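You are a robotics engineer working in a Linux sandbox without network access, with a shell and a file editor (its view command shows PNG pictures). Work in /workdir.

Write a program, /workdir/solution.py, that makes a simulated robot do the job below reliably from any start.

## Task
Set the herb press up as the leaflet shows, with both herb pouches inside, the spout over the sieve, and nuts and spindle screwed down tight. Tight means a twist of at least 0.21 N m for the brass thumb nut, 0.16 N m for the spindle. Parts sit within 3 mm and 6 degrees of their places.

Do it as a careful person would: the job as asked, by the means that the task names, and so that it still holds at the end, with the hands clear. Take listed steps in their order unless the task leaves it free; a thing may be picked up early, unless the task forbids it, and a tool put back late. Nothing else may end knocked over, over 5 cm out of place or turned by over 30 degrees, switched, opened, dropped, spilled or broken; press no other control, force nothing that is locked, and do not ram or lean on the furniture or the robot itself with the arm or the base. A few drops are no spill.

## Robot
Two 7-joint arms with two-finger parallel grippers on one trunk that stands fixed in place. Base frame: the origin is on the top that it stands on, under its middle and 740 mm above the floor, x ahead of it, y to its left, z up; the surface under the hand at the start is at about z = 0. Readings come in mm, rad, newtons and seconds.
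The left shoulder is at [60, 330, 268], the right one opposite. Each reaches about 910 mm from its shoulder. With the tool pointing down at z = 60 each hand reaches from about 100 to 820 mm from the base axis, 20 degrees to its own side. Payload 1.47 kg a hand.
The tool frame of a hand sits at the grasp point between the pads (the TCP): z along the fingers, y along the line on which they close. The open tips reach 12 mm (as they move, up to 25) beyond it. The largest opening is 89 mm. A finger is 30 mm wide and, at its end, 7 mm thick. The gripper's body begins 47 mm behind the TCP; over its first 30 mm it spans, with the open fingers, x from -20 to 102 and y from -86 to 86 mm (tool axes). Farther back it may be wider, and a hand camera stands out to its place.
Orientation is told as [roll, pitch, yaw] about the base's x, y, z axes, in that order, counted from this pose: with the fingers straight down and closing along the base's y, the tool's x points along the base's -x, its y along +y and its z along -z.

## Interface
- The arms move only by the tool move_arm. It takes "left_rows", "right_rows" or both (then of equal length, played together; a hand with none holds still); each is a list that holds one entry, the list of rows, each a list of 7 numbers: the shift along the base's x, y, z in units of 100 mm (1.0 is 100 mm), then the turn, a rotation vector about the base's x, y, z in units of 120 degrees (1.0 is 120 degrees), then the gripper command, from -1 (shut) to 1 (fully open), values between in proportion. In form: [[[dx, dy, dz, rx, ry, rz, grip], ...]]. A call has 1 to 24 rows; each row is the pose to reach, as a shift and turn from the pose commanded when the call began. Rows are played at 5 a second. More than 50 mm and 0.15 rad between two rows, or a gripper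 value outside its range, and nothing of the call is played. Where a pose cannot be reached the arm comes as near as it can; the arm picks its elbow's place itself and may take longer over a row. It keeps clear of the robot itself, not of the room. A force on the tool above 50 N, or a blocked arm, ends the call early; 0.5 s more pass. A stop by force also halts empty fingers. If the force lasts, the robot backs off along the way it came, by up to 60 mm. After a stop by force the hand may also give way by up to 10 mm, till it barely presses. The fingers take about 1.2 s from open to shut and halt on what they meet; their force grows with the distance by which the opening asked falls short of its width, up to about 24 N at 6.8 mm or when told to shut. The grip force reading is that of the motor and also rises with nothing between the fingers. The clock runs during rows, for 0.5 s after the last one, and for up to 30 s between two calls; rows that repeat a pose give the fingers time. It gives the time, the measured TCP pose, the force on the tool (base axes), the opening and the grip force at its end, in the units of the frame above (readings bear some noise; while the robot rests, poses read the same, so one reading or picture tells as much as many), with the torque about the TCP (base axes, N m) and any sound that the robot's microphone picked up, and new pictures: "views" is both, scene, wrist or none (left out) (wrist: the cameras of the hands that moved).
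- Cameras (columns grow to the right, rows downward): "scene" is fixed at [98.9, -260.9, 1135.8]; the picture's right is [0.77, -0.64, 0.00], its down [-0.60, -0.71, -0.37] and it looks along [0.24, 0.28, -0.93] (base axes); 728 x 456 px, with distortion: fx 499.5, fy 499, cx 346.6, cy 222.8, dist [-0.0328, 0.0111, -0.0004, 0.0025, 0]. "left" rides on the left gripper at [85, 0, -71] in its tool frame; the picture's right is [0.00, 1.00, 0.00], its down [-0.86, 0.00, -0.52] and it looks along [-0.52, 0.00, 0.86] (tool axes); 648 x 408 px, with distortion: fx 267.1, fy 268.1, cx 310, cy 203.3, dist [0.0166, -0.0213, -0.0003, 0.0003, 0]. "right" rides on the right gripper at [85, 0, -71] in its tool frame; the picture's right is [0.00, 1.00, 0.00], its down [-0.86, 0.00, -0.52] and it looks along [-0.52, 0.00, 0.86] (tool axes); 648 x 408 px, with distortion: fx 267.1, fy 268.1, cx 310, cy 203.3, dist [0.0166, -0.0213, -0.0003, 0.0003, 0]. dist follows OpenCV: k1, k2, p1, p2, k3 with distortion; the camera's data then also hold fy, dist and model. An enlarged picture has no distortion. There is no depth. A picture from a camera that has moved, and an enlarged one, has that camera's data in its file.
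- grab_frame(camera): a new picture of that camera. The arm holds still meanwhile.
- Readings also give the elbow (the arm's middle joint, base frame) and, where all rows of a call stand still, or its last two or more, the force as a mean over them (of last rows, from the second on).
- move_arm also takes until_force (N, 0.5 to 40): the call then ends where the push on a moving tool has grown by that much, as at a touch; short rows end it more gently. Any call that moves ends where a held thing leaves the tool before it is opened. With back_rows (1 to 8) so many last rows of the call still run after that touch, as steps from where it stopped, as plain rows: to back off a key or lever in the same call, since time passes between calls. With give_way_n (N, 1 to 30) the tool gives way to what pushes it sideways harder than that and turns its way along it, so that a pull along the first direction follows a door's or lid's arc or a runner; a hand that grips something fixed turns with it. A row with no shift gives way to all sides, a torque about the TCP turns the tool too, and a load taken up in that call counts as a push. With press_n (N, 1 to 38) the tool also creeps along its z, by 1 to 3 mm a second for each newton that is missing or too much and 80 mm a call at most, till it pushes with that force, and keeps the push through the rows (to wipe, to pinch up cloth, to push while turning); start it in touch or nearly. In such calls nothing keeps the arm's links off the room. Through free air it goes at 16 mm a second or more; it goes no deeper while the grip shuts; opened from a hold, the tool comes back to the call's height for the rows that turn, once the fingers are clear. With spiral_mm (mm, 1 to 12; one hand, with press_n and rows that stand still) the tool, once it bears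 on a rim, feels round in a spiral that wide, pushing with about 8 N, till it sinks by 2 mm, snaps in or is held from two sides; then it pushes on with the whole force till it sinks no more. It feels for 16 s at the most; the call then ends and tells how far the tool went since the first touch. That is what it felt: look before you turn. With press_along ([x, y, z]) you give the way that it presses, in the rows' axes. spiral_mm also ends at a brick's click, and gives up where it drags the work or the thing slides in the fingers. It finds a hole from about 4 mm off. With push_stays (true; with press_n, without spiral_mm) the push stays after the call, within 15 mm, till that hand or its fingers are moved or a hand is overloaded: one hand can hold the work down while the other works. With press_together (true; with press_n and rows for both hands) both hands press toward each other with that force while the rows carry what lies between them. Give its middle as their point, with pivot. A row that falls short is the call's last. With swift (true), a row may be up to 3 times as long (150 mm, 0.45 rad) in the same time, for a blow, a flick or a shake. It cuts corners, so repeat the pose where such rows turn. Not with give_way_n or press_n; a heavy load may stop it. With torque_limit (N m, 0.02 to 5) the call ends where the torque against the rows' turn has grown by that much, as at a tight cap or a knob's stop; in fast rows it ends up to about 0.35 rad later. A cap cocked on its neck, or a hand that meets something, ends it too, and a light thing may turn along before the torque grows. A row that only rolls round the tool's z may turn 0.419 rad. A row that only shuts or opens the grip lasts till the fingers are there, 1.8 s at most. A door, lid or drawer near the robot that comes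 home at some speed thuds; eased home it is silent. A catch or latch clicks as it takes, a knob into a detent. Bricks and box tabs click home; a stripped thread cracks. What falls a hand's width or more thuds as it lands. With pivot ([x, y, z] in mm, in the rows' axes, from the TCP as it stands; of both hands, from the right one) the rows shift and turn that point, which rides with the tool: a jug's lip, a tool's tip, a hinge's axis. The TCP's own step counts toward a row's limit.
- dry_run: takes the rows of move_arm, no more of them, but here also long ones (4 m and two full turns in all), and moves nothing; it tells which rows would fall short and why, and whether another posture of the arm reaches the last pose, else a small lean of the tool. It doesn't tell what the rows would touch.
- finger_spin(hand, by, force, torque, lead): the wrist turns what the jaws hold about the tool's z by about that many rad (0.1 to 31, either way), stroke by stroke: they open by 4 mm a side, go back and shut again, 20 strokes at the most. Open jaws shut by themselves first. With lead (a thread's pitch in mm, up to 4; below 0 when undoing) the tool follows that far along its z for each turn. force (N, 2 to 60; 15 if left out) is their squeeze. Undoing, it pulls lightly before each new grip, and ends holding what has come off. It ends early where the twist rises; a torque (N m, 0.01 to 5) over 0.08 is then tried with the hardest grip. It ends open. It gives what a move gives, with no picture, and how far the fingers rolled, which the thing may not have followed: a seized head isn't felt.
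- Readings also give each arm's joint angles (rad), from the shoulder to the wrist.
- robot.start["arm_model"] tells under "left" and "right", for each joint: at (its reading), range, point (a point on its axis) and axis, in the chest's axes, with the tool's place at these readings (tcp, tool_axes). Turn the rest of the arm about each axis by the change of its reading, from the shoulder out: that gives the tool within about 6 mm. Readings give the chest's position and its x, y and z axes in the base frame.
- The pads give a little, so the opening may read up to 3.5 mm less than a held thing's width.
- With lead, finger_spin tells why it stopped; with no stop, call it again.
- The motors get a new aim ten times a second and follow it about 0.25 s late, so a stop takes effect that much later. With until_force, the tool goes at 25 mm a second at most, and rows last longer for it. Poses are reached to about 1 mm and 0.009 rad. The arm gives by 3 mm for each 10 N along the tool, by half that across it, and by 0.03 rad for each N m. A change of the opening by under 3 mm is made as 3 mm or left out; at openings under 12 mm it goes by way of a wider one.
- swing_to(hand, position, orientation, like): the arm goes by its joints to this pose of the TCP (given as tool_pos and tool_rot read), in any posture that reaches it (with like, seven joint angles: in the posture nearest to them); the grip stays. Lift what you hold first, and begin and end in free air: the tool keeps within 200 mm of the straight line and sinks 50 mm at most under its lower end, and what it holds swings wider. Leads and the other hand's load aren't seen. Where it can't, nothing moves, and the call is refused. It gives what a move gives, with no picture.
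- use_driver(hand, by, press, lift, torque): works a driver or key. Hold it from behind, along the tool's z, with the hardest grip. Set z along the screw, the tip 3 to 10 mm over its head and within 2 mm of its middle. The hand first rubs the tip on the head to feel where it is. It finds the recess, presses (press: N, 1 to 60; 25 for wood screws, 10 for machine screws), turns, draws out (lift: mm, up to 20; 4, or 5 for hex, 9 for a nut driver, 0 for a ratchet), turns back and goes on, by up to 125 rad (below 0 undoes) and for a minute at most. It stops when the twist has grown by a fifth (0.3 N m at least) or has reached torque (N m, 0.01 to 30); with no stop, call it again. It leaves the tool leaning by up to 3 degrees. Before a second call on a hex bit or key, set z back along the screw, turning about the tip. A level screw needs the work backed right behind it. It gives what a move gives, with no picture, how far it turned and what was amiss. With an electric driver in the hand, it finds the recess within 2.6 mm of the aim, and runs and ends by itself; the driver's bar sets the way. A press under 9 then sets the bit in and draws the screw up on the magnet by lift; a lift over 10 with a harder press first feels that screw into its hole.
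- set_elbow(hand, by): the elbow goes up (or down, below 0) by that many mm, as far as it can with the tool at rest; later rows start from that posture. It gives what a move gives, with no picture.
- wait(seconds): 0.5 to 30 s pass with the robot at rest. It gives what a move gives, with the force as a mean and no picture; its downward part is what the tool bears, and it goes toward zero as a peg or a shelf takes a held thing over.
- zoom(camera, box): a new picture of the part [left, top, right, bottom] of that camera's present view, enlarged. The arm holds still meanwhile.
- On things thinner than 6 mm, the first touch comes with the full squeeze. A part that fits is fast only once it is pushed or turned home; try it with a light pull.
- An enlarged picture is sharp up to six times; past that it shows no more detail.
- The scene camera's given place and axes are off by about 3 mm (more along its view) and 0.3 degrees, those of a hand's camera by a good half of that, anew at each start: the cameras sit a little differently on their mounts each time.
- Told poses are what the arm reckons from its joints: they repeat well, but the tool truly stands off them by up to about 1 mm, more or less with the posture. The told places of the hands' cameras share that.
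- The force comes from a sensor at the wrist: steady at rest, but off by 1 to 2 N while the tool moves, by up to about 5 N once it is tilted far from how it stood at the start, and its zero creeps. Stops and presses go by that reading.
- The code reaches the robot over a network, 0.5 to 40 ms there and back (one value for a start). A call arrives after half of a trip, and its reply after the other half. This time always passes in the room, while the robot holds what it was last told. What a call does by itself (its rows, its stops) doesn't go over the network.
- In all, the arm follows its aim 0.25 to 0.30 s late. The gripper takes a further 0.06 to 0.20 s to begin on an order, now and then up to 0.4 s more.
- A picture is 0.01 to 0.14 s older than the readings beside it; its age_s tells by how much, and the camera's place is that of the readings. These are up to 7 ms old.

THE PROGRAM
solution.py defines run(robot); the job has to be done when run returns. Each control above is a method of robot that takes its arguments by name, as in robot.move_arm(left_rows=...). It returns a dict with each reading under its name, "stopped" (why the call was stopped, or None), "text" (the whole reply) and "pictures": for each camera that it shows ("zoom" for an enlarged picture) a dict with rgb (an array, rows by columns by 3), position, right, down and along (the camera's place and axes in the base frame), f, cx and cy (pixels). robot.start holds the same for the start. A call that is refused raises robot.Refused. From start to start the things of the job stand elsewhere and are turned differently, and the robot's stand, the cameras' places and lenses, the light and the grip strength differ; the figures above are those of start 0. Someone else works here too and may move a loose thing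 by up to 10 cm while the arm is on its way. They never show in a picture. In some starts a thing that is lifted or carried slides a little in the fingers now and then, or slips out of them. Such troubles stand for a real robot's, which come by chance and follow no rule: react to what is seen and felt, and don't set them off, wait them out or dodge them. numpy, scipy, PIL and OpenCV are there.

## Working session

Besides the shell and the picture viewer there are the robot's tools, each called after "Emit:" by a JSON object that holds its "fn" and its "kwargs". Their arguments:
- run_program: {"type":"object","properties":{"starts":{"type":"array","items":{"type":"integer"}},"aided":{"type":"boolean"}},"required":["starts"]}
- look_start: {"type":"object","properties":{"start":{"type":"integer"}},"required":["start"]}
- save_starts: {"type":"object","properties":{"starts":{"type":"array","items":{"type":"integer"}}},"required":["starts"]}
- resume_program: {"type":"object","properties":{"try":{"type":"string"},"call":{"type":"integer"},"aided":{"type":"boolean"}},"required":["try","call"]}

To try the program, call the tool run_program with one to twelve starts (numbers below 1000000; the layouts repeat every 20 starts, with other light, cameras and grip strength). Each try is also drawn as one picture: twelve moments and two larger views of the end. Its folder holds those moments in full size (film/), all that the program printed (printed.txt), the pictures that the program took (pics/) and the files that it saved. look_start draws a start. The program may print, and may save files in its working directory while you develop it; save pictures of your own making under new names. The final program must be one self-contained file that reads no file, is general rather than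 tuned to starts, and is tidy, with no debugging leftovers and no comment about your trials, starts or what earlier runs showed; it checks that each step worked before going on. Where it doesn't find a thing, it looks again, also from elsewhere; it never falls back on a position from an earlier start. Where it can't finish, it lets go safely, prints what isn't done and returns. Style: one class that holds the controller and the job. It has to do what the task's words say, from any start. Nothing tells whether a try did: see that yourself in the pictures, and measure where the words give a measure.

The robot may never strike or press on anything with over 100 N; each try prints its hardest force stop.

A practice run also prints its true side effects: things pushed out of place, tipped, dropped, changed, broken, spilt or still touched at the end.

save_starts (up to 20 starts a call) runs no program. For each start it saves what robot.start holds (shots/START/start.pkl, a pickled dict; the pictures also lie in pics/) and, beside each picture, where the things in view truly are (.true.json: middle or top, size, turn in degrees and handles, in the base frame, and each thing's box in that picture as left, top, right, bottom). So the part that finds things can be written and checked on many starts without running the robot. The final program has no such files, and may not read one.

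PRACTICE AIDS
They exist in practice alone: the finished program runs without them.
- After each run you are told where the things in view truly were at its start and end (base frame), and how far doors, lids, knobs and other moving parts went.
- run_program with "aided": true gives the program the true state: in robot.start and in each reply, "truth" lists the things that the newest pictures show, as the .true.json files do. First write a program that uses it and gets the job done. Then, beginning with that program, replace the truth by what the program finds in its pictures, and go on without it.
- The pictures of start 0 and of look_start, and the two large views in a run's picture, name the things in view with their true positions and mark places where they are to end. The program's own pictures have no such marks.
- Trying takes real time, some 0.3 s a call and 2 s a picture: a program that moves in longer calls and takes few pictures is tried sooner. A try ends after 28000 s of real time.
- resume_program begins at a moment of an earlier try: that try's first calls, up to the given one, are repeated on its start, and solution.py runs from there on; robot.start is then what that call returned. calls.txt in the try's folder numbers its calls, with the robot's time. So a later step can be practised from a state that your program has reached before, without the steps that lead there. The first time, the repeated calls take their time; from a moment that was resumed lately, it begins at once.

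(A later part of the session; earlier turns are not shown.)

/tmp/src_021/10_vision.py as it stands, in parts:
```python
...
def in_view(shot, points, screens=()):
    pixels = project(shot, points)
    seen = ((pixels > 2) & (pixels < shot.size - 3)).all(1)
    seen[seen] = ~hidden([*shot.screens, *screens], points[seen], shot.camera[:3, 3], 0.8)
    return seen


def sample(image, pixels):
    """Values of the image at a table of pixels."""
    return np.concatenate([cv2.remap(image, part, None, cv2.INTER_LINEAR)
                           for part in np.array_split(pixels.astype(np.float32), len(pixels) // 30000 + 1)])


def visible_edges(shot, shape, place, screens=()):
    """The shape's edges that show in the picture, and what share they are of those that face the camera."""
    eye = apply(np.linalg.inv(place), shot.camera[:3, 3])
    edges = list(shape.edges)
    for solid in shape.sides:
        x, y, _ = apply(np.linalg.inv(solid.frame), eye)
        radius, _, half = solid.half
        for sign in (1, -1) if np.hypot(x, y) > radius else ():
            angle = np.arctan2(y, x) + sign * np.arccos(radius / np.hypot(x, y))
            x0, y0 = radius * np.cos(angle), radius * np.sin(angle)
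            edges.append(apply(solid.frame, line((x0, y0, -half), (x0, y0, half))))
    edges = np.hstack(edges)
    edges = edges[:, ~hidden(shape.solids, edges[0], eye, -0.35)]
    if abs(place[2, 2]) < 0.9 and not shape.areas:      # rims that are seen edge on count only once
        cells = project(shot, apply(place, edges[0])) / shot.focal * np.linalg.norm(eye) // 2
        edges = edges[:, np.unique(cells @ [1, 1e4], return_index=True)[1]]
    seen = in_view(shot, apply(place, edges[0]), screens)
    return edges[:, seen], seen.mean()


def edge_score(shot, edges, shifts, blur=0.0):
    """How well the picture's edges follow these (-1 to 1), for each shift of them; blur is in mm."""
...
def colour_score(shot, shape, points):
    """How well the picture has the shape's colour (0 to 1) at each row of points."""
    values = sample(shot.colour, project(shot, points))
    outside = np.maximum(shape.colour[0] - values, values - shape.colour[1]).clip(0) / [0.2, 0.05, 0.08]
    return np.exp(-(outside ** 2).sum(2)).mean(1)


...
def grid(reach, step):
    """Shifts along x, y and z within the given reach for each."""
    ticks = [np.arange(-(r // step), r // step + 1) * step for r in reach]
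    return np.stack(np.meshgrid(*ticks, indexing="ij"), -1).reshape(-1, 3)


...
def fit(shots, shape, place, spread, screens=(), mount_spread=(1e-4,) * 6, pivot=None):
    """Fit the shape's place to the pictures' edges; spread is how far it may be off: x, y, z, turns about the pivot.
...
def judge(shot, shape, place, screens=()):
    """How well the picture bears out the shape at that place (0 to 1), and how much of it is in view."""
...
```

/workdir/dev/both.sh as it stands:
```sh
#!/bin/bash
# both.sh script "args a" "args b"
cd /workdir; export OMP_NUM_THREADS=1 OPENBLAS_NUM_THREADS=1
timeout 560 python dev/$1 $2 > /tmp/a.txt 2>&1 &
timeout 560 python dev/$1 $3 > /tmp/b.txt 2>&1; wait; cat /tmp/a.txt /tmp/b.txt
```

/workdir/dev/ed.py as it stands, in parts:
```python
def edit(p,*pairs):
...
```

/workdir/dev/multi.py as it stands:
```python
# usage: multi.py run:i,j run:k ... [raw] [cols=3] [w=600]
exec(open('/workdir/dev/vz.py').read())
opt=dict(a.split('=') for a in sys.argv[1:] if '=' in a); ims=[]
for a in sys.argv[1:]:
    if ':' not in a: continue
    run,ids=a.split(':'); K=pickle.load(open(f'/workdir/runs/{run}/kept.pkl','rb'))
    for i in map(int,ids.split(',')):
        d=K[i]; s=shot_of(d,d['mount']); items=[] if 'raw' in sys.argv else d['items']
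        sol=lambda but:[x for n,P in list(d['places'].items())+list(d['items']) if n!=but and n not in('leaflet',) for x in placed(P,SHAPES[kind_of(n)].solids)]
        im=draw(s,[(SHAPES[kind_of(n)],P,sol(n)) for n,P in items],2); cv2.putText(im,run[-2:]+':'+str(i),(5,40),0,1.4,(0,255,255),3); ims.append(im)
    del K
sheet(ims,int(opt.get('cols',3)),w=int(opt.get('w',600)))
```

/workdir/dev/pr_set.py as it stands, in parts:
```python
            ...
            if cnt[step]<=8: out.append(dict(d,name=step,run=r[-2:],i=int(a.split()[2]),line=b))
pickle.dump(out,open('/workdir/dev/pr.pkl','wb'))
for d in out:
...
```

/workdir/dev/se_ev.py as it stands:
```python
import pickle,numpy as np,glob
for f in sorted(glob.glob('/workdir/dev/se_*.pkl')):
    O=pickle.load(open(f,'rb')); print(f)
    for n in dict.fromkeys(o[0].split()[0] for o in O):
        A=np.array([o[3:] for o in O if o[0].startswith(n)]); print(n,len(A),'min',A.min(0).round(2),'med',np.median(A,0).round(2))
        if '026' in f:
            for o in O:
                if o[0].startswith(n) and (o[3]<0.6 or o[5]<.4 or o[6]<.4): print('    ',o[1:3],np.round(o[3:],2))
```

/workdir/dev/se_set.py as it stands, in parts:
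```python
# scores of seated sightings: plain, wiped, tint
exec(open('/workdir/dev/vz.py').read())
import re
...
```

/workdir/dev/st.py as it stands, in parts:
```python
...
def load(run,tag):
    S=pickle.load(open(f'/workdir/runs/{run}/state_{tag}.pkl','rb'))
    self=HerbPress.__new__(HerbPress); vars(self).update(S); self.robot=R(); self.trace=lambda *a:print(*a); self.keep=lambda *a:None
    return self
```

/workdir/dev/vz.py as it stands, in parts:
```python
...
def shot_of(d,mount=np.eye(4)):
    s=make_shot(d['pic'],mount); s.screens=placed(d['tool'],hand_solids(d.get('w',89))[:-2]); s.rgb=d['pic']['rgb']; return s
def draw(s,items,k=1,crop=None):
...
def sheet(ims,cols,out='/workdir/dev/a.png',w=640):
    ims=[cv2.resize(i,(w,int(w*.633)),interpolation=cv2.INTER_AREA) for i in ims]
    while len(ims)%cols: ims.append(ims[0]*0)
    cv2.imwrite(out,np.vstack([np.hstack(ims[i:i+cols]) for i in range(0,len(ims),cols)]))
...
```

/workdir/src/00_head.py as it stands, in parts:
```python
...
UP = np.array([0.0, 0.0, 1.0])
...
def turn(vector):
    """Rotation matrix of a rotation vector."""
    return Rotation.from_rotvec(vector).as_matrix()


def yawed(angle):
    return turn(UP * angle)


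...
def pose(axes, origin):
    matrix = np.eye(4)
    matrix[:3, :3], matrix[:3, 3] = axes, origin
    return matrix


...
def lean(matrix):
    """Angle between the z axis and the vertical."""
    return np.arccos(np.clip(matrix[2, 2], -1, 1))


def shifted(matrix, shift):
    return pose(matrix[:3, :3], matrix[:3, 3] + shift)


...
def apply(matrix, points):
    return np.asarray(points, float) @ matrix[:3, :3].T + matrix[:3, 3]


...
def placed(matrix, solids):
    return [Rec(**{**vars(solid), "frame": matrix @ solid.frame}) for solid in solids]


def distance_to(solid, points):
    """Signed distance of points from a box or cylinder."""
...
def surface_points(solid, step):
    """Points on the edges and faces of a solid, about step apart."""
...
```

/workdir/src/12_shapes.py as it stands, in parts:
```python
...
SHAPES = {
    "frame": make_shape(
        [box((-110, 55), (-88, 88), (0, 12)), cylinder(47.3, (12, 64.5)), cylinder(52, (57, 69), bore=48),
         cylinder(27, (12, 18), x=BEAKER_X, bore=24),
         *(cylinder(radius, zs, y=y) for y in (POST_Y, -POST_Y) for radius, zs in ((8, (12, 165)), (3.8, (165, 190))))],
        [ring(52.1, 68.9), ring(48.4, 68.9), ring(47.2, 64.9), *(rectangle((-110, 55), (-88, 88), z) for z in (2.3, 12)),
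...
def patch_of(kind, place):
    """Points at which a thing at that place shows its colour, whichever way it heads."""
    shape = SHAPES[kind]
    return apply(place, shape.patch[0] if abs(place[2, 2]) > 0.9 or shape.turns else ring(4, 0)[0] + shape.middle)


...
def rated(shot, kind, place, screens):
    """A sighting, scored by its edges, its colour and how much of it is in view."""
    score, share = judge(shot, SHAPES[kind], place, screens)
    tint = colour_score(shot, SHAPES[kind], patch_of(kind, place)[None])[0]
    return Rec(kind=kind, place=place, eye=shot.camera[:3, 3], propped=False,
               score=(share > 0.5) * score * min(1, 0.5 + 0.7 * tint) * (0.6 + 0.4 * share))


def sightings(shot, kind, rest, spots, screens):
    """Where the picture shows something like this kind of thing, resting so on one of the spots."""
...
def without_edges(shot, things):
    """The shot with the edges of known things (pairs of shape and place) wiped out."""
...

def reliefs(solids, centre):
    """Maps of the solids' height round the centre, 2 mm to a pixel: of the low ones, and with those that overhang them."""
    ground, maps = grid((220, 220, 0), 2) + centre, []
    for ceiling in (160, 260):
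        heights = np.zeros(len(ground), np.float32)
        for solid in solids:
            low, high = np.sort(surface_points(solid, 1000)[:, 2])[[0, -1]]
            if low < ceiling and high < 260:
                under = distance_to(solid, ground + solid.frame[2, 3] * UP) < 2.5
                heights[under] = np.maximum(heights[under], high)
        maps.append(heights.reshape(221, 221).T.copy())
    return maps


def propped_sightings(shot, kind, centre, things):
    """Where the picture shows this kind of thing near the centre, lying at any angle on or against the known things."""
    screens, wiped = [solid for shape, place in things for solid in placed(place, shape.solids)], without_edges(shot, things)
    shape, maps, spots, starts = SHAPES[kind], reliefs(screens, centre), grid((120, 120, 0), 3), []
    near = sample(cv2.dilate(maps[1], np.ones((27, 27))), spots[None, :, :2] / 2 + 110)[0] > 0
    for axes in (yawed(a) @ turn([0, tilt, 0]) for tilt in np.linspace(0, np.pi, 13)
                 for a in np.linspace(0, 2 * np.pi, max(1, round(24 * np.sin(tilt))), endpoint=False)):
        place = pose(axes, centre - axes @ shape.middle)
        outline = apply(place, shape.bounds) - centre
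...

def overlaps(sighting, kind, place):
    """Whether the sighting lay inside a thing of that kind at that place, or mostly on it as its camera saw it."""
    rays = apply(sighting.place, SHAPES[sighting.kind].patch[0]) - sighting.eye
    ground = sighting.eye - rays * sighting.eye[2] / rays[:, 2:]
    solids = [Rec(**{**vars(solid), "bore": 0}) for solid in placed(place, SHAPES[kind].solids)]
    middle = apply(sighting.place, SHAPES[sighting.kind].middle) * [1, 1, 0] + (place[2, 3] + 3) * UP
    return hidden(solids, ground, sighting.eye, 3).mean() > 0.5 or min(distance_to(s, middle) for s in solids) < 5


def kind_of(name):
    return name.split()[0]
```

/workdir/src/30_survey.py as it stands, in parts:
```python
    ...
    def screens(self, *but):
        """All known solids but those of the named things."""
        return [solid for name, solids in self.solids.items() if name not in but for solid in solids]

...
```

```bash
cd /workdir; time dev/both.sh se_set.py "024" "026" 2>&1 | tail; python dev/se_ev.py
```

```text
/workdir/dev/se_024.pkl
beaker 15 min [ 0.25  0.98  0.18  0.16  0.   -1.  ] med [ 0.89  1.    0.74  0.97  0.   -1.  ]
sieve 11 min [ 0.81  0.88  0.65  0.99  0.   -1.  ] med [ 0.84  0.98  0.69  1.    0.   -1.  ]
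pan 11 min [ 0.65  0.82  0.53  0.98  0.   -1.  ] med [ 0.7   0.89  0.57  1.    0.   -1.  ]
disc 11 min [ 0.8   1.    0.78  0.98  0.76 -1.  ] med [ 0.82  1.    0.79  1.    0.83 -1.  ]
sleeve 11 min [ 0.7   1.    0.58  1.    0.   -1.  ] med [ 0.82  1.    0.71  1.    0.   -1.  ]
plunger 11 min [ 0.63  0.46  0.53  0.79  0.   -1.  ] med [ 0.75  0.48  0.66  0.95  0.   -1.  ]
crossbar 11 min [ 0.79  0.87  0.7   0.7   0.   -1.  ] med [ 0.86  0.89  0.75  0.72  0.   -1.  ]
nut 66 min [ 0.58  1.    0.5   0.9   0.   -1.  ] med [ 0.68  1.    0.63  1.    0.   -1.  ]
spindle 33 min [ 0.62  0.79  0.61  1.    0.   -1.  ] med [ 0.8   0.84  0.76  1.    0.   -1.  ]
/workdir/dev/se_026.pkl
beaker 41 min [0.18 0.82 0.02 0.   0.   0.15] med [ 0.38  0.87  0.16  0.    0.   25.42]
     ('026_start57', 16) [ 0.46  0.83  0.11  0.    0.   48.72]
     ('026_start57', 17) [ 0.35  0.85  0.12  0.    0.   48.94]
     ('026_start57', 18) [ 0.32  0.87  0.21  0.    0.   48.98]
     ('026_start57', 19) [ 0.42  0.82  0.16  0.    0.   46.85]
     ('026_start57', 21) [ 0.3   0.87  0.12  0.    0.   48.28]
     ('026_start57', 22) [ 0.25  0.86  0.11  0.    0.   48.42]
     ('026_start57', 23) [ 0.23  0.86  0.05  0.    0.   47.71]
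     ('026_start57', 24) [ 0.34  0.86  0.2   0.    0.   48.42]
     ('026_start58', 16) [0.46 0.99 0.44 1.   0.   1.94]
     ('026_start59', 16) [ 0.23  0.87  0.03  0.38  0.   17.52]
     ('026_start59', 17) [ 0.27  0.91  0.08  0.28  0.   18.57]
     ('026_start59', 18) [ 0.29  0.86  0.08  0.41  0.   17.48]
     ('026_start59', 19) [ 0.39  0.9   0.02  0.41  0.   15.59]
     ('026_start59', 25) [ 0.52  0.84  0.16  0.    0.   24.1 ]
     ('026_start59', 26) [ 0.53  0.85  0.2   0.    0.   25.42]
     ('026_start59', 27) [0.41 0.87 0.16 0.   0.   7.7 ]
     ('026_start59', 28) [0.58 0.87 0.12 0.   0.   6.38]
     ('026_start59', 30) [ 0.38  0.85  0.19  0.    0.   12.38]
     ('026_start59', 31) [ 0.51  0.85  0.19  0.    0.   25.  ]
     ('026_start60', 19) [ 0.22  0.84  0.1   0.    0.   97.69]
     ('026_start60', 20) [ 0.18  0.88  0.11  0.    0.   98.78]
     ('026_start60', 21) [1.800e-01 8.400e-01 4.000e-02 0.000e+00 0.000e+00 9.811e+01]
     ('026_start60', 22) [ 0.32  0.88  0.18  0.    0.   94.52]
     ('026_start61', 21) [  0.3    0.86   0.14   0.     0.   123.29]
     ('026_start61', 22) [2.5000e-01 8.7000e-01 1.2000e-01 0.0000e+00 0.0000e+00 1.2268e+02]
     ('026_start61', 23) [2.5000e-01 8.7000e-01 1.2000e-01 0.0000e+00 0.0000e+00 1.2317e+02]
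     ('026_start61', 24) [  0.34   0.85   0.17   0.     0.   119.49]
     ('026_start62', 16) [ 0.39  0.86  0.18  0.    0.   55.49]
     ('026_start62', 17) [ 0.25  0.85  0.14  0.    0.   56.72]
     ('026_start62', 18) [ 0.25  0.86  0.14  0.    0.   56.42]
     ('026_start62', 19) [ 0.38  0.99  0.17  0.    0.   51.46]
sieve 46 min [ 0.    0.84  0.05  0.    0.   -1.  ] med [0.44 1.   0.19 0.42 0.   5.12]
     ('026_start53', 25) [ 0.22  1.    0.08  0.    0.   -1.  ]
     ('026_start53', 26) [ 0.31  0.99  0.05  0.    0.   -1.  ]
     ('026_start53', 27) [ 0.28  0.98  0.08  0.    0.   -1.  ]
     ('026_start53', 28) [ 0.4   1.    0.11  0.    0.   -1.  ]
     ('026_start55', 20) [0.5  0.91 0.38 1.   0.   2.11]
     ('026_start59', 35) [0.   0.91 0.07 0.16 0.   0.73]
     ('026_start59', 36) [0.25 0.96 0.14 0.25 0.   1.71]
     ('026_start59', 37) [0.27 0.98 0.19 0.26 0.   4.36]
     ('026_start59', 38) [0.36 0.88 0.23 0.42 0.   9.8 ]
     ('026_start59', 77) [0.53 1.   0.24 0.52 0.   5.07]
     ('026_start59', 78) [0.46 1.   0.21 0.46 0.   5.  ]
     ('026_start59', 79) [0.44 1.   0.2  0.47 0.   6.44]
     ('026_start59', 80) [0.56 1.   0.24 0.63 0.   8.98]
     ('026_start59', 82) [0.41 1.   0.22 0.44 0.   5.33]
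     ('026_start59', 83) [0.5  1.   0.22 0.51 0.   6.8 ]
     ('026_start59', 84) [0.31 0.99 0.06 0.42 0.   5.91]
     ('026_start59', 85) [ 0.44  0.96  0.21  0.54  0.   12.32]
     ('026_start59', 87) [0.39 0.99 0.18 0.42 0.   3.5 ]
     ('026_start59', 88) [0.34 0.99 0.16 0.32 0.   5.38]
     ('026_start59', 89) [0.28 1.   0.22 0.22 0.   4.96]
     ('026_start59', 90) [0.34 1.   0.19 0.28 0.   9.45]
     ('026_start59', 129) [0.48 1.   0.22 0.47 0.   5.16]
     ('026_start59', 130) [0.46 1.   0.21 0.47 0.   5.47]
     ('026_start59', 131) [0.44 0.97 0.19 0.46 0.   4.79]
     ('026_start60', 37) [ 0.49  0.94  0.17  0.    0.   81.31]
     ('026_start60', 38) [ 0.5   0.93  0.16  0.    0.   81.82]
     ('026_start60', 39) [ 0.42  0.92  0.11  0.    0.   85.26]
     ('026_start60', 40) [ 0.56  0.84  0.2   0.    0.   86.04]
     ('026_start60', 42) [3.300e-01 1.000e+00 7.000e-02 0.000e+00 0.000e+00 7.969e+01]
     ('026_start60', 43) [3.50e-01 1.00e+00 6.00e-02 0.00e+00 0.00e+00 8.11e+01]
     ('026_start60', 44) [ 0.39  1.    0.13  0.    0.   80.64]
     ('026_start60', 45) [ 0.45  1.    0.16  0.    0.   79.68]
     ('026_start60', 47) [2.700e-01 9.900e-01 5.000e-02 0.000e+00 0.000e+00 8.064e+01]
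     ('026_start60', 48) [ 0.34  1.    0.1   0.    0.   82.32]
     ('026_start60', 49) [2.10e-01 1.00e+00 5.00e-02 0.00e+00 0.00e+00 8.17e+01]
     ('026_start60', 50) [3.70e-01 1.00e+00 6.00e-02 0.00e+00 0.00e+00 8.36e+01]
pan 12 min [0.64 0.87 0.54 0.97 0.   0.11] med [0.69 0.91 0.58 1.   0.   0.71]
disc 18 min [ 0.06  0.74  0.    0.37 -0.04  0.2 ] med [0.79 1.   0.76 0.99 0.73 0.77]
     ('026_start56', 37) [ 0.26  0.74  0.24  0.44  0.04 15.8 ]
     ('026_start56', 38) [ 0.2   1.    0.2   0.45  0.17 13.  ]
     ('026_start56', 39) [ 0.23  1.    0.23  0.41  0.18 12.55]
     ('026_start56', 40) [ 0.25  1.    0.25  0.42  0.2  11.07]
     ('026_start63', 33) [ 1.900e-01  1.000e+00  1.900e-01  4.300e-01 -2.000e-02  2.144e+01]
     ('026_start63', 34) [ 0.06  1.    0.    0.37 -0.03 25.01]
     ('026_start63', 35) [ 0.17  1.    0.17  0.43 -0.04 20.63]
     ('026_start63', 36) [ 0.26  1.    0.19  0.46  0.05 15.43]
sleeve 34 min [0.   0.88 0.   0.36 0.   0.31] med [ 0.33  1.    0.27  0.74  0.   11.19]
     ('026_start52', 35) [ 0.32  1.    0.26  0.58  0.   12.12]
     ('026_start52', 36) [ 0.28  1.    0.25  0.7   0.   12.85]
     ('026_start52', 37) [ 0.22  1.    0.19  0.68  0.   12.84]
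     ('026_start52', 38) [0.39 0.92 0.34 0.69 0.   5.62]
     ('026_start54', 78) [ 0.17  1.    0.09  0.85  0.   79.75]
     ('026_start54', 79) [ 0.24  1.    0.16  0.66  0.   82.13]
     ('026_start54', 80) [ 0.24  1.    0.14  0.81  0.   83.26]
     ('026_start54', 81) [ 0.3   0.96  0.17  0.58  0.   86.85]
     ('026_start59', 142) [ 0.32  0.97  0.26  0.77  0.   10.92]
     ('026_start59', 143) [ 0.35  0.99  0.27  0.66  0.   11.96]
     ('026_start59', 144) [ 0.28  0.96  0.22  0.59  0.   10.73]
     ('026_start59', 145) [0.38 0.89 0.34 0.58 0.   6.9 ]
     ('026_start59', 149) [ 0.31  1.    0.24  0.38  0.   11.18]
     ('026_start59', 150) [ 0.33  1.    0.24  0.36  0.   12.59]
     ('026_start59', 151) [ 0.34  1.    0.26  0.45  0.   11.02]
     ('026_start59', 152) [0.48 0.92 0.4  0.77 0.   7.  ]
     ('026_start59', 154) [ 0.28  1.    0.23  0.82  0.   11.19]
     ('026_start59', 155) [ 0.3   1.    0.27  0.82  0.   13.59]
     ('026_start59', 156) [ 0.3   1.    0.28  0.89  0.   13.53]
     ('026_start59', 157) [ 0.39  0.98  0.33  0.79  0.   11.21]
     ('026_start61', 67) [0.39 1.   0.32 0.6  0.   9.04]
     ('026_start61', 68) [0.34 1.   0.31 0.7  0.   7.08]
     ('026_start61', 69) [0.42 1.   0.4  0.63 0.   6.59]
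     ('026_start62', 54) [1.1000e-01 9.4000e-01 0.0000e+00 6.9000e-01 0.0000e+00 1.1595e+02]
     ('026_start62', 55) [6.0000e-02 9.6000e-01 0.0000e+00 6.9000e-01 0.0000e+00 1.1532e+02]
     ('026_start62', 56) [  0.     0.89   0.     0.78   0.   120.37]
     ('026_start62', 57) [1.1000e-01 8.8000e-01 6.0000e-02 8.1000e-01 0.0000e+00 1.1822e+02]
plunger 12 min [0.2  0.44 0.   0.   0.   0.41] med [0.73 0.49 0.59 0.8  0.   1.13]
     ('026_start55', 51) [0.23 0.58 0.17 0.09 0.   3.86]
     ('026_start55', 52) [0.2  0.61 0.15 0.13 0.   4.83]
     ('026_start55', 53) [0.33 0.5  0.33 0.16 0.   2.74]
     ('026_start55', 54) [0.63 0.76 0.   0.14 0.   2.81]
     ('026_start55', 57) [0.43 0.56 0.42 0.   0.   0.41]
crossbar 8 min [0.82 0.82 0.72 0.71 0.   0.19] med [0.85 0.89 0.76 0.72 0.   0.53]
nut 28 min [0.11 0.78 0.04 0.   0.   0.07] med [0.64 1.   0.58 1.   0.   0.84]
     ('026_start57', 90) [1.800e-01 1.000e+00 6.000e-02 0.000e+00 0.000e+00 1.473e+02]
     ('026_start57', 91) [1.4000e-01 1.0000e+00 7.0000e-02 0.0000e+00 0.0000e+00 1.4797e+02]
     ('026_start57', 92) [2.40e-01 1.00e+00 7.00e-02 0.00e+00 0.00e+00 1.48e+02]
     ('026_start57', 93) [3.0000e-01 1.0000e+00 4.0000e-02 0.0000e+00 0.0000e+00 1.5127e+02]
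     ('026_start58', 77) [ 0.22  1.    0.05  0.    0.   36.44]
     ('026_start58', 78) [ 0.15  1.    0.06  0.    0.   35.7 ]
     ('026_start58', 79) [ 0.17  1.    0.09  0.    0.   35.32]
     ('026_start58', 80) [ 0.24  1.    0.1   0.    0.   35.55]
     ('026_start60', 121) [1.1000e-01 1.0000e+00 1.1000e-01 1.1000e-01 0.0000e+00 1.2509e+02]
     ('026_start60', 122) [1.5000e-01 1.0000e+00 1.1000e-01 0.0000e+00 0.0000e+00 1.2489e+02]
     ('026_start60', 123) [2.2000e-01 7.8000e-01 1.6000e-01 4.0000e-02 0.0000e+00 1.2568e+02]
     ('026_start60', 124) [2.100e-01 1.000e+00 1.500e-01 4.000e-02 0.000e+00 1.284e+02]
real	0m16.054s
user	0m25.635s
sys	0m1.508s
```

```bash
cd /workdir; cp -r src /tmp/src_026; cat > /tmp/e1.py <<'EOF'
exec(open('/workdir/dev/ed.py').read())
edit('src/10_vision.py',
('''    """Values of the image at a table of pixels."""
''','''    """Values of the image at a table of pixels."""
    if not pixels.size:
        return np.zeros(pixels.shape[:2] + image.shape[2:])
'''))
s=open('src/12_shapes.py').read()
a=s.index('def propped_sightings'); b=s.index('def overlaps')
s=s[:a]+'''def propped_sightings(views, kind, centre, screens):
    """Rough places near the centre where the views show this kind of thing lying at any angle on or against the screens."""
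    shape, maps, spots, starts = SHAPES[kind], reliefs(screens, centre), grid((120, 120, 0), 3), []
    spots = spots[sample(cv2.dilate(maps[1], np.ones((27, 27))), spots[None, :, :2] / 2 + 110)[0] > 0]
    for axes in (yawed(a) @ turn([0, tilt, 0]) for tilt in np.linspace(0, np.pi, 13)
                 for a in np.linspace(0, 2 * np.pi, max(1, round(24 * np.sin(tilt))), endpoint=False)):
        place = pose(axes, centre - axes @ shape.middle)
        outline, patch = apply(place, shape.bounds) - centre, patch_of(kind, place)
        heights = [(sample(relief, (spots[:, None] + outline)[..., :2] / 2 + 110) - outline[:, 2]).max(1) for relief in maps]
        shifts = np.unique(np.vstack([spots + height[:, None] * UP for height in heights]), axis=0)
        shifts = shifts[(shifts[:, 2] + outline[:, 2].min() > 1) | (abs(axes[2, 2]) < 0.99)]
        tints = [colour_score(view, shape, patch[::len(patch) // 6] + shifts[:, None]) for view in views]
        shifts = shifts[best_two(tints) > 0.3]
        if len(shifts):
            edges = [visible_edges(view, shape, shifted(place, shifts.mean(0)), whole=True)[0] for view in views]
            scores = best_two([edge_score(view.wiped, apply(place, some[:, ::1 + some.shape[1] // 70]), shifts, 1.2)
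                               for view, some in zip(views, edges)])
            starts.append(Rec(kind=kind, place=shifted(place, shifts[scores.argmax()]), score=scores.max(), propped=True))
    return sorted(starts, key=lambda start: -start.score)[:14]


def best_two(scores):
    return np.sort(scores, axis=0)[-2:].mean(0)


def confirmed(views, sighting, screens):
    """The sighting as views from several sides bear it out."""
    kind, shape, place = sighting.kind, SHAPES[sighting.kind], sighting.place
    if sighting.propped and shape.turns:
        rolls = np.arange(0, 2 * np.pi / (6 if kind == "spindle" else 1), 0.12)
        place = max((place @ pose(yawed(a), (0, 0, 0)) for a in rolls), key=lambda place: sum(
            judge(view, shape, place, screens)[0] for view in views))
    for _ in range(2 * sighting.propped):
        place = fit(views, shape, place, (3, 3, 3, 0.1, 0.1, 0.1), screens)
    scores = []
    for view in views:
        seen = fit([view], shape, place, (0.7, 0.7, 0.2, 0.002, 0.002, 0.01), screens)
        scores.append(min(rated(view, kind, seen, screens).score, 1.4 * rated(view.wiped, kind, seen, screens).score))
    return Rec(**{**vars(sighting), "place": place, "score": best_two(scores) - 0.04 * sighting.propped})


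'''+s[b:]
open('src/12_shapes.py','w').write(s)
edit('src/10_vision.py',
('def visible_edges(shot, shape, place, screens=()):','def visible_edges(shot, shape, place, screens=(), whole=False):'),
('    seen = in_view(shot, apply(place, edges[0]), screens)\n    return edges','    seen = in_view(shot, apply(place, edges[0]), screens) | whole\n    return edges'))
EOF
python /tmp/e1.py
cat > dev/pr2.py <<'EOF'
exec(open('/workdir/dev/vz.py').read())
D=pickle.load(open('/workdir/dev/pr.pkl','rb'))
C=[('54','sleeve',(82,83,94)),('54','sleeve',(92,104,93)),('56','disc',(41,43,53)),('56','disc',(43,53,55)),('56','disc',(41,55)),('59','sieve',(39,48,58)),('59','sieve',(58,67,91)),('59','sleeve',(146,158)),('60','pouch 2',(88,91)),('60','pouch 2',(91,94)),('63','disc',(37,47,57)),('63','disc',(37,47)),('52','sleeve',(39,40)),('58','pouch 1',(51,52)),('62','pouch 2',(103,104)),('58','nut 1',(81,82)),('62','sleeve',(67,68))]
ims=[]
for r,name,ids in C[int(sys.argv[1])::2]:
    ds=[next(d for d in D if d['run']==r and d['i']==i) for i in ids]; V=[shot_of(d,d['mount']) for d in ds]; d=ds[-1]; k=kind_of(name)
    P={n:p for n,p in d['places'].items() if n!=name}; things=[(SHAPES[kind_of(n)],p) for n,p in P.items()]; scr=[x for sh,p in things for x in placed(p,sh.solids)]
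    t0=time.time(); F0=P['frame'][:3,3]; T=[t for t in d['truth'] if k.replace('nut','thumb') in t['name']]
    c=apply(P['frame'],[-20,0,0]) if not T or np.linalg.norm((T[0]['centre']-F0)[:2])<130 or np.linalg.norm((T[0]['centre']-F0)[:2])>300 else np.array(T[0]['centre'])*[1,1,0]
    for v in V: v.wiped=without_edges(v,things)
    bench=grid((380,720,0),3)+[380,40,0]
    for s in scr: bench=bench[distance_to(s,bench+5*UP)>7]
    S=sorted([s for rest in SHAPES[k].rests for v in V for s in sightings(v,k,rest,bench,scr)],key=lambda f:-f.score)[:8]; t1=time.time()
    S+=propped_sightings(V,k,c,scr); t2=time.time()
    F=sorted((confirmed(V,s,scr) for s in S),key=lambda f:-f.score)
    print(r,name,ids,np.round([t1-t0,t2-t1,time.time()-t2]),*[f"{(apply(f.place,SHAPES[k].middle)-F0).round().astype(int)} {round(np.degrees(lean(f.place)))} {f.score:.2f}{'P' if f.propped else ''};" for f in F[:3]],'|',*[f"{(t['centre']-F0).round().astype(int)} {t['tilt']}" for t in T])
EOF
time dev/both.sh pr2.py 0 1
```

```text
54 sleeve (82, 83, 94) [ 6. 22.  3.] [-23  18 128] 59 0.35P; [ 22 -10 124] 60 0.34P; [-11 -15 120] 60 0.33P; | [-60 -55  44] 90
56 disc (41, 43, 53) [2. 7. 2.] [17  3 84] 151 0.66P; [17  0 85] 150 0.65P; [11 15 95] 134 0.63P; | [15  5 80] 3
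56 disc (41, 55) [1. 5. 1.] [17  1 87] 144 0.57P; [17  0 85] 148 0.57P; [11 13 86] 144 0.56P; | [15  5 80] 3
59 sieve (58, 67, 91) [0. 9. 2.] [-76  12  68] 167 0.15P; [-92   6  62] 162 0.15P; [-75  11  67] 10 0.15P; | [-80  -4  26] 0
60 pouch 2 (88, 91) [1. 6. 1.] [-124  -71   17] 152 0.75P; [-125  -71   16] 26 0.70P; [-125  -71   16] 26 0.70P; | [-1  1 89] 0 [-125  -71   18] 30
63 disc (37, 47, 57) [2. 7. 2.] [20 -4 89] 133 0.58P; [15 -3 90] 139 0.54P; [14 -6 86] 151 0.53P; | [ 22 -12  87] 33
52 sleeve (39, 40) [ 5. 18.  2.] [ 10   9 116] 15 0.55P; [ 15   4 116] 165 0.52P; [ 13   3 114] 15 0.52P; | [ 11   7 117] 15
62 pouch 2 (103, 104) [2. 3. 1.] [ 101 -140   22] 132 0.71P; [  99 -136   20] 12 0.69P; [ 102 -137   23] 134 0.61P; | [ 100 -139   14] 168 [ 0  1 89] 0
62 sleeve (67, 68) [ 4. 17.  2.] [ 172 -112   29] 90 0.25; [ 172 -111   29] 90 0.24; [-75 -66  41] 90 0.24P; | [-117 -447   29] 90
54 sleeve (92, 104, 93) [ 3. 22.  2.] [168 -96  29] 90 0.45; [169 -89  29] 90 0.44; [169 -82  29] 90 0.43; | [-60 -55  44] 90
56 disc (43, 53, 55) [2. 7. 2.] [13  9 92] 119 0.62P; [15  3 82] 146 0.61P; [10 13 89] 133 0.58P; | [15  5 80] 3
59 sieve (39, 48, 58) [ 0. 10.  2.] [-71   5  69] 146 0.16P; [-71   8  72] 166 0.15P; [-74  10  74] 152 0.15P; | [-79  -4  26] 0
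59 sleeve (146, 158) [ 4. 16.  2.] [-14  -1 113] 15 0.47P; [-11  -7 117] 15 0.46P; [ -2  -9 117] 15 0.45P; | [-13  -6 117] 16
60 pouch 2 (91, 94) [1. 6. 1.] [-124  -71   16] 152 0.68P; [-124  -71   17] 153 0.68P; [-125  -71   17] 154 0.67P; | [-1  1 89] 0 [-125  -71   18] 30
63 disc (37, 47) [2. 6. 1.] [16 -3 92] 137 0.38P; [20 -3 89] 45 0.38P; [19 -3 88] 138 0.37P; | [ 22 -12  87] 33
58 pouch 1 (51, 52) [1. 2. 2.] [147 140  19] 4 0.76P; [148 141  22] 176 0.74P; [205 115  11] 0 0.68; | [146 140  10] 0 [205 114  10] 0
58 nut 1 (81, 82) [1. 5. 1.] [  80 -175   57] 27 0.51P; [  80 -175   57] 26 0.49P; [  81 -177   55] 160 0.45P; | [  90 -185   38] 0 [  4 -32 189] 0
real	2m17.195s
user	4m0.938s
sys	0m0.608s
```

```bash
cd /workdir; python dev/multi.py 026_start56:41,43,53 026_start63:37,47,57 026_start54:82,83,94 raw cols=3 w=620
```

```text
(no output)
```

View /workdir/dev/a.png

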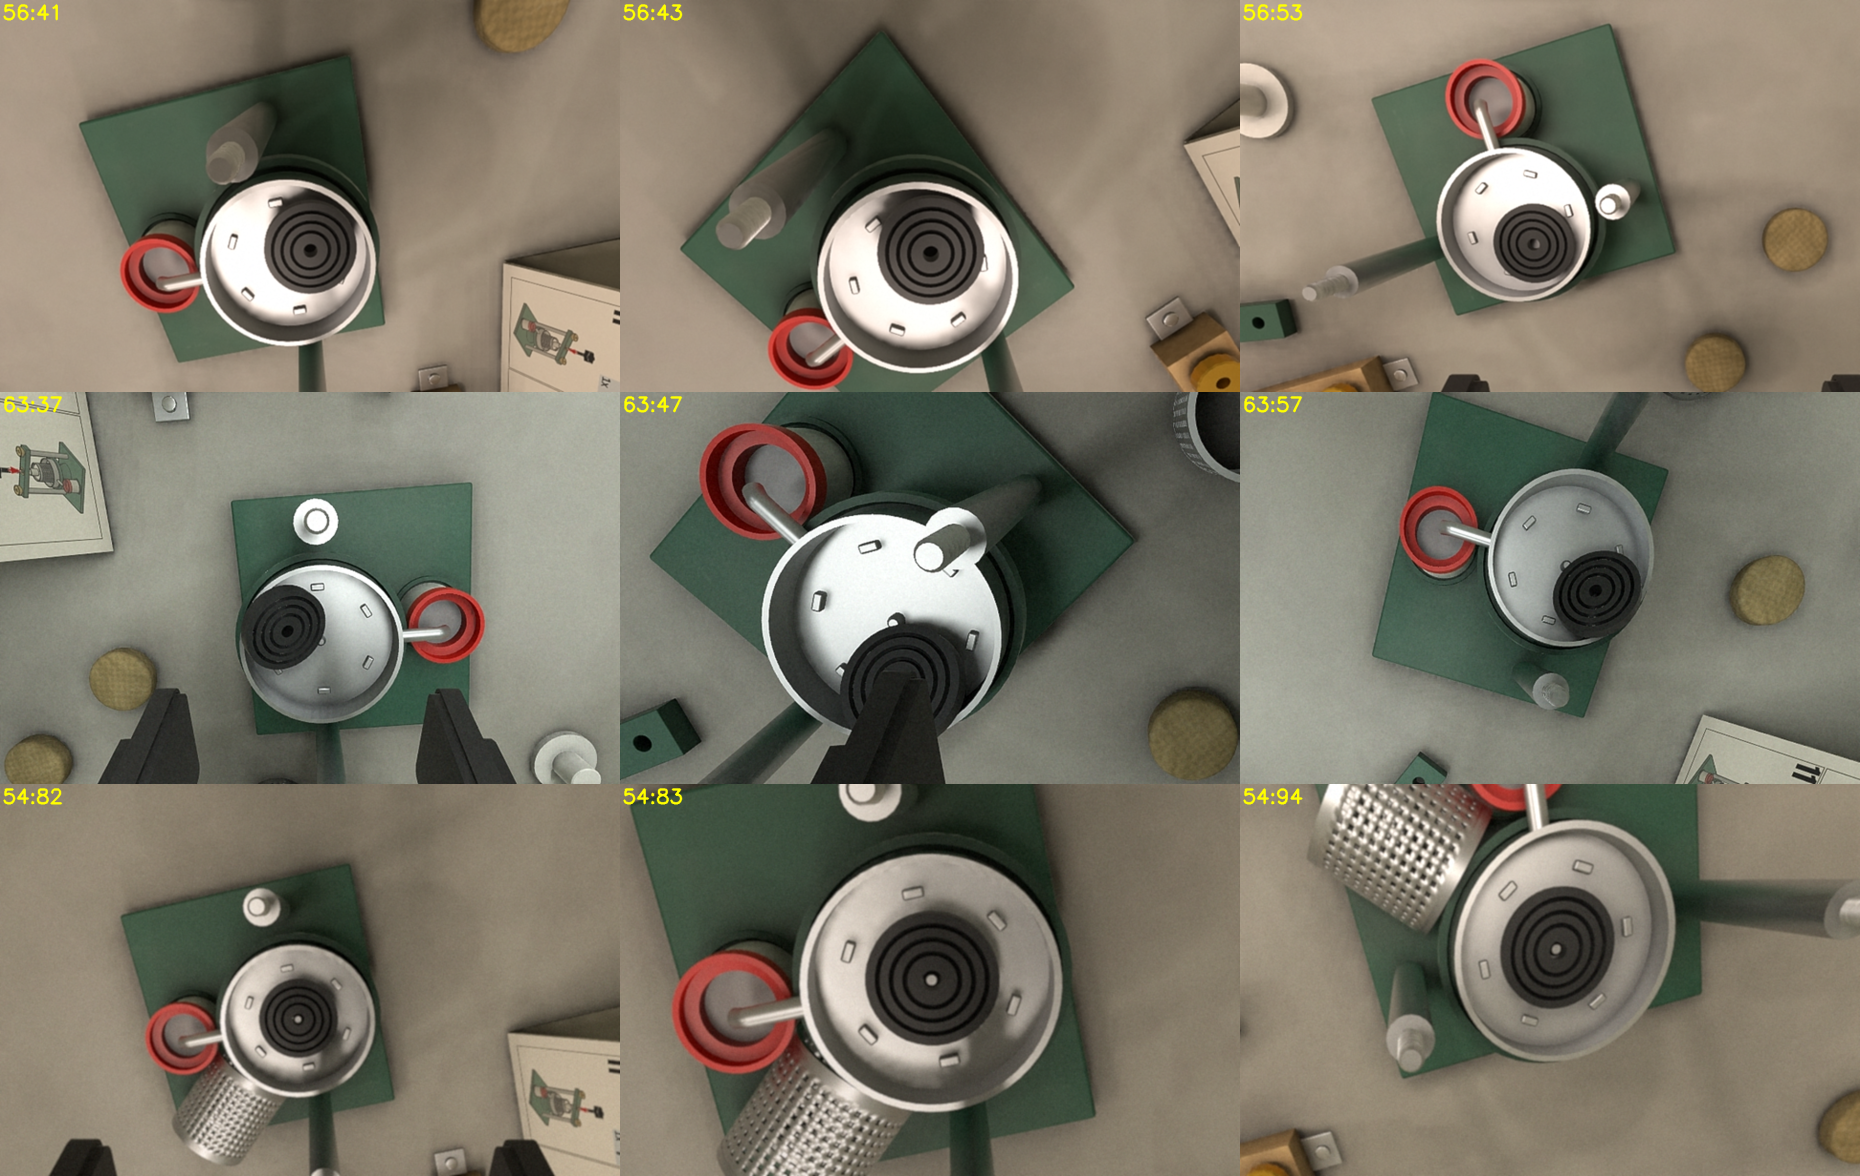

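```bash
cd /workdir; cat > /tmp/e1.py <<'EOF'
exec(open('/workdir/dev/ed.py').read())
s=open('src/12_shapes.py').read()
a=s.index('def reliefs'); b=s.index('def propped_sightings')
s=s[:a]+'''def reliefs(solids, centre):
    """Maps of the height round the centre, 2 mm to a pixel: of the flat solids, with the tall ones, with those on top."""
    ground, maps = grid((220, 220, 0), 2) + centre, np.zeros((3, 221 * 221), np.float32)
    for solid in solids:
        low, high = np.sort(surface_points(solid, 1000)[:, 2])[[0, -1]]
        first = 0 if high < 20 else 1 if low < 160 else 2
        under = (distance_to(solid, ground + solid.frame[2, 3] * UP) < 2.5) & (high < 260)
        maps[first:] = np.maximum(maps[first:], high * under)
    return [heights.reshape(221, 221).T.copy() for heights in maps]


'''+s[b:]
open('src/12_shapes.py','w').write(s)
edit('src/12_shapes.py',
('cv2.dilate(maps[1], np.ones((27, 27)))','cv2.dilate(maps[2], np.ones((27, 27)))'),
('''        shifts = shifts[(shifts[:, 2] + outline[:, 2].min() > 1) | (abs(axes[2, 2]) < 0.99)]
''','''        shifts = shifts[sample(maps[1], shifts[None, :, :2] / 2 + 110)[0] < shifts[:, 2]]
        shifts = shifts[(shifts[:, 2] + outline[:, 2].min() > 1) | (abs(axes[2, 2]) < 0.99)]
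'''))
EOF
python /tmp/e1.py; time dev/both.sh pr2.py 0 1
```

```text
54 sleeve (82, 83, 94) [ 7. 31.  3.] [ -8   9 116] 1 0.39P; [ 16 -15 124] 60 0.37P; [ -9   9 115] 178 0.37P; | [-60 -55  44] 90
56 disc (41, 43, 53) [2. 8. 2.] [17  3 84] 150 0.66P; [17  0 85] 150 0.66P; [18  1 81] 163 0.61P; | [15  5 80] 3
56 disc (41, 55) [1. 7. 1.] [17  1 87] 144 0.57P; [16  3 84] 150 0.53P; [17 -1 77] 163 0.52P; | [15  5 80] 3
59 sieve (58, 67, 91) [ 0. 12.  2.] [-79   1  31] 13 0.35P; [-79   3  33] 168 0.33P; [-80   6  34] 160 0.30P; | [-80  -4  26] 0
60 pouch 2 (88, 91) [1. 8. 2.] [-124  -71   17] 152 0.75P; [-125  -71   16] 26 0.70P; [-125  -71   17] 28 0.70P; | [-1  1 89] 0 [-125  -71   18] 30
63 disc (37, 47, 57) [2. 9. 2.] [20 -4 89] 133 0.59P; [ 20 -12  92] 122 0.53P; [17 -3 87] 149 0.53P; | [ 22 -12  87] 33
52 sleeve (39, 40) [ 5. 24.  2.] [ 10   9 116] 15 0.55P; [ 13   3 114] 15 0.52P; [  8   9 116] 15 0.46P; | [ 11   7 117] 15
62 pouch 2 (103, 104) [2. 4. 1.] [ 101 -139   22] 132 0.71P; [  99 -137   20] 12 0.69P; [  99 -137   19] 14 0.66P; | [ 100 -139   14] 168 [ 0  1 89] 0
62 sleeve (67, 68) [ 4. 21.  1.] [ 172 -112   29] 90 0.25; [ 172 -111   29] 90 0.24; [ 173 -111   29] 90 0.22; | [-117 -447   29] 90
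54 sleeve (92, 104, 93) [ 3. 32.  2.] [168 -96  29] 90 0.45; [169 -89  29] 90 0.44; [169 -82  29] 90 0.43; | [-60 -55  44] 90
56 disc (43, 53, 55) [2. 8. 2.] [13  9 92] 118 0.63P; [15  3 82] 146 0.61P; [11 13 89] 132 0.59P; | [15  5 80] 3
59 sieve (39, 48, 58) [ 0. 12.  2.] [-74   0  33] 15 0.40P; [-77   1  34] 164 0.32P; [-79  -3  30] 7 0.29P; | [-79  -4  26] 0
59 sleeve (146, 158) [ 4. 21.  2.] [ -9  -8 120] 15 0.49P; [-14  -1 113] 15 0.47P; [ -2  -9 117] 15 0.45P; | [-13  -6 117] 16
60 pouch 2 (91, 94) [1. 7. 2.] [-124  -71   16] 152 0.68P; [-124  -71   17] 153 0.68P; [-125  -71   17] 154 0.67P; | [-1  1 89] 0 [-125  -71   18] 30
63 disc (37, 47) [2. 7. 2.] [16 -3 91] 137 0.38P; [18 -4 88] 133 0.38P; [18 -3 91] 45 0.36P; | [ 22 -12  87] 33
58 pouch 1 (51, 52) [1. 3. 2.] [147 140  19] 4 0.76P; [148 141  22] 176 0.74P; [205 115  11] 0 0.68; | [146 140  10] 0 [205 114  10] 0
58 nut 1 (81, 82) [1. 6. 1.] [  80 -175   57] 27 0.51P; [  80 -175   57] 27 0.49P; [  81 -177   55] 160 0.45P; | [  90 -185   38] 0 [  4 -32 189] 0
real	2m46.727s
user	4m52.748s
sys	0m3.180s
```

```bash
cd /workdir; cat > dev/pr3.py <<'EOF'
exec(open('/workdir/dev/vz.py').read())
D=pickle.load(open('/workdir/dev/pr.pkl','rb'))
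ds=[next(d for d in D if d['run']=='54' and d['i']==i) for i in (82,83,94)]; V=[shot_of(d,d['mount']) for d in ds]; d=ds[-1]; k=name='sleeve'
P={n:p for n,p in d['places'].items() if n!=name}; things=[(SHAPES[kind_of(n)],p) for n,p in P.items()]; scr=[x for sh,p in things for x in placed(p,sh.solids)]
T=[t for t in d['truth'] if k in t['name']][0]; print(T)
for v in V: v.wiped=without_edges(v,things)
sh=SHAPES[k]; best=[]
for a in np.arange(0,3.14,.05):
    ax=yawed(a)@turn([0,np.pi/2,0]); pl=pose(ax,T['centre']-ax@sh.middle)
    best.append((sum(judge(v,sh,pl,scr)[0] for v in V),a,pl))
_,a,pl=max(best,key=lambda b:b[0]); print(a)
pl=fit(V,sh,pl,(3,3,3,.1,.1,.1),scr)
for v in V: print(judge(v,sh,pl,scr),judge(v.wiped,sh,pl,scr),colour_score(v,sh,patch_of(k,pl)[None]),rated(v,k,pl,scr).score,edge_score(v.wiped,apply(pl,visible_edges(v,sh,pl,whole=True)[0]),np.zeros((1,3)),1.2))
sheet([draw(v,[(sh,pl,scr)],2) for v in V],3)
EOF
python dev/pr3.py
```

```text
{'name': 'perforated sleeve', 'centre': [335.0, -115.0, 44.0], 'size': [58.0, 58.0, 62.0], 'yaw': -46.0, 'tilt': 90, 'foot_top_z': [6.0, 83.0]}
0.75
(0.7613574168580736, np.float64(0.5180722891566265)) (0.7241970826363238, np.float64(0.5180722891566265)) [1.] 0.6145897220420594 [0.15]
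(0.7920588154860345, np.float64(0.28823529411764703)) (0.7086490959091276, np.float64(0.28823529411764703)) [1.] 0.0 [0.07]
(0.6722773990070844, np.float64(0.6915887850467289)) (0.5991822188849335, np.float64(0.6915887850467289)) [1.] 0.5893422432417245 [0.16]
```

View /workdir/dev/a.png

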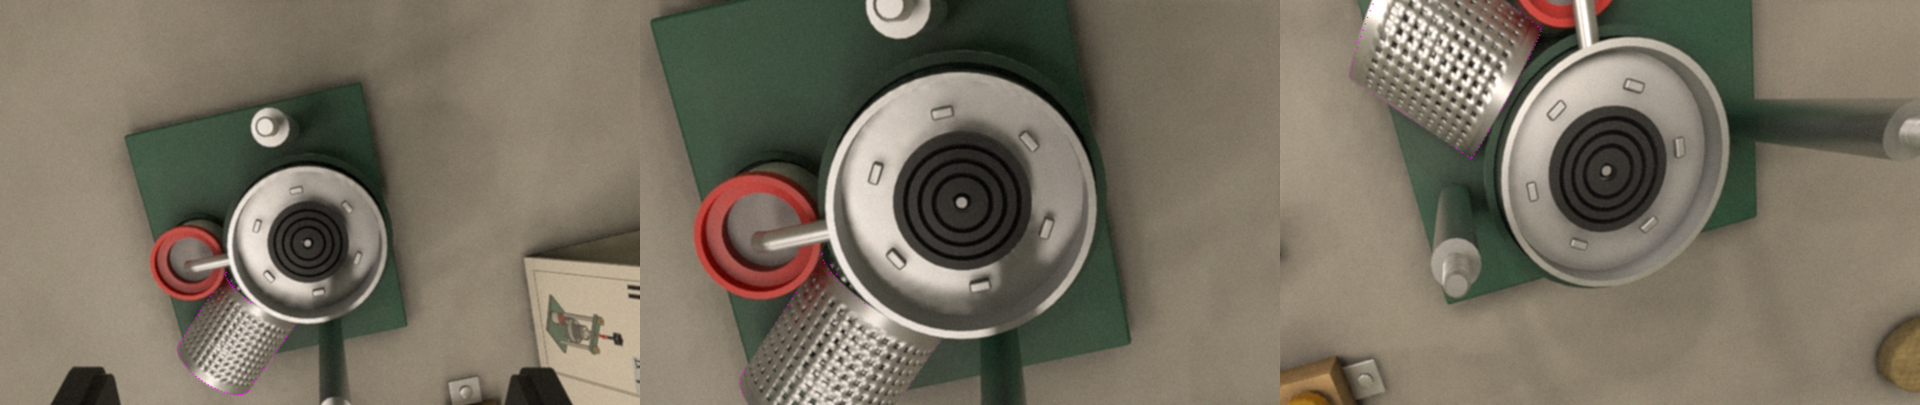

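```bash
cd /workdir; cat > /tmp/e1.py <<'EOF'
exec(open('/workdir/dev/ed.py').read())
edit('src/12_shapes.py',
('''    shape, maps, spots, starts = SHAPES[kind], reliefs(screens, centre), grid((120, 120, 0), 3), []
''','''    shape, maps, spots, cells = SHAPES[kind], reliefs(screens, centre), grid((120, 120, 0), 3), {}
'''),
('''            starts.append(Rec(kind=kind, place=shifted(place, shifts[scores.argmax()]), score=scores.max(), propped=True))
    return sorted(starts, key=lambda start: -start.score)[:14]
''','''            order = np.argsort(-scores)
            for cell, first in zip(*np.unique((shifts[order] + 30) // 60 @ [1, 10, 100], return_index=True)):
                best = order[first]
                cells.setdefault(cell, []).append(Rec(kind=kind, place=shifted(place, shifts[best]), score=scores[best], propped=True))
    return surest([start for starts in cells.values() for start in surest(starts, 6)], 30)


def surest(sightings, count):
    return sorted(sightings, key=lambda sighting: -sighting.score)[:count]
'''))
EOF
python /tmp/e1.py; time dev/both.sh pr2.py 0 1
```

```text
54 sleeve (82, 83, 94) [ 7. 31.  6.] [-61 -55  42] 90 0.57P; [ 16 -15 124] 60 0.38P; [-53 -72  40] 89 0.37P; | [-60 -55  44] 90
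56 disc (41, 43, 53) [2. 8. 4.] [17  0 85] 150 0.65P; [11 12 85] 141 0.58P; [14  8 84] 28 0.57P; | [15  5 80] 3
56 disc (41, 55) [1. 7. 3.] [15  9 92] 151 0.58P; [11 16 95] 137 0.54P; [10  9 86] 134 0.53P; | [15  5 80] 3
59 sieve (58, 67, 91) [ 0. 13.  5.] [-79   1  31] 13 0.35P; [-79   3  33] 168 0.33P; [-80   6  34] 160 0.30P; | [-80  -4  26] 0
60 pouch 2 (88, 91) [1. 8. 3.] [-124  -71   17] 152 0.75P; [-125  -71   16] 26 0.70P; [-125  -71   16] 26 0.69P; | [-1  1 89] 0 [-125  -71   18] 30
63 disc (37, 47, 57) [ 2. 10.  4.] [20 -4 89] 133 0.59P; [17 -3 87] 149 0.53P; [ 20 -12  92] 121 0.52P; | [ 22 -12  87] 33
52 sleeve (39, 40) [ 5. 25.  4.] [ 10   9 116] 15 0.55P; [ 13   3 114] 15 0.52P; [  8   9 118] 13 0.48P; | [ 11   7 117] 15
62 pouch 2 (103, 104) [2. 5. 3.] [ 101 -139   22] 132 0.71P; [  99 -137   19] 14 0.66P; [  99 -138   19] 14 0.65P; | [ 100 -139   14] 168 [ 0  1 89] 0
62 sleeve (67, 68) [ 4. 25.  3.] [ 172 -112   29] 90 0.25; [ 172 -111   29] 90 0.24; [ 173 -111   29] 90 0.22; | [-117 -447   29] 90
54 sleeve (92, 104, 93) [ 3. 31.  5.] [168 -96  29] 90 0.45; [169 -89  29] 90 0.44; [169 -82  29] 90 0.43; | [-60 -55  44] 90
56 disc (43, 53, 55) [2. 8. 4.] [17  9 89] 150 0.64P; [13  9 92] 118 0.63P; [15  3 82] 146 0.61P; | [15  5 80] 3
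59 sieve (39, 48, 58) [ 0. 12.  5.] [-79  -3  30] 7 0.29P; [-79  -4  34] 175 0.23P; [-77  -1  29] 5 0.22P; | [-79  -4  26] 0
59 sleeve (146, 158) [ 4. 22.  4.] [-14  -1 113] 15 0.47P; [ -2  -9 117] 15 0.45P; [ -5  -2 109] 1 0.41P; | [-13  -6 117] 16
60 pouch 2 (91, 94) [1. 7. 3.] [-124  -71   16] 152 0.68P; [-124  -71   17] 153 0.68P; [-124  -71   18] 27 0.65P; | [-1  1 89] 0 [-125  -71   18] 30
63 disc (37, 47) [2. 7. 3.] [16 -3 91] 137 0.38P; [18 -4 88] 133 0.38P; [15 -6 91] 117 0.35P; | [ 22 -12  87] 33
58 pouch 1 (51, 52) [1. 3. 3.] [147 140  19] 4 0.76P; [148 140  23] 12 0.74P; [148 141  22] 176 0.74P; | [146 140  10] 0 [205 114  10] 0
58 nut 1 (81, 82) [1. 7. 2.] [  80 -175   57] 27 0.51P; [  80 -175   57] 27 0.49P; [  80 -175   56] 32 0.41P; | [  90 -185   38] 0 [  4 -32 189] 0
real	3m13.594s
user	5m31.208s
sys	0m3.637s
```

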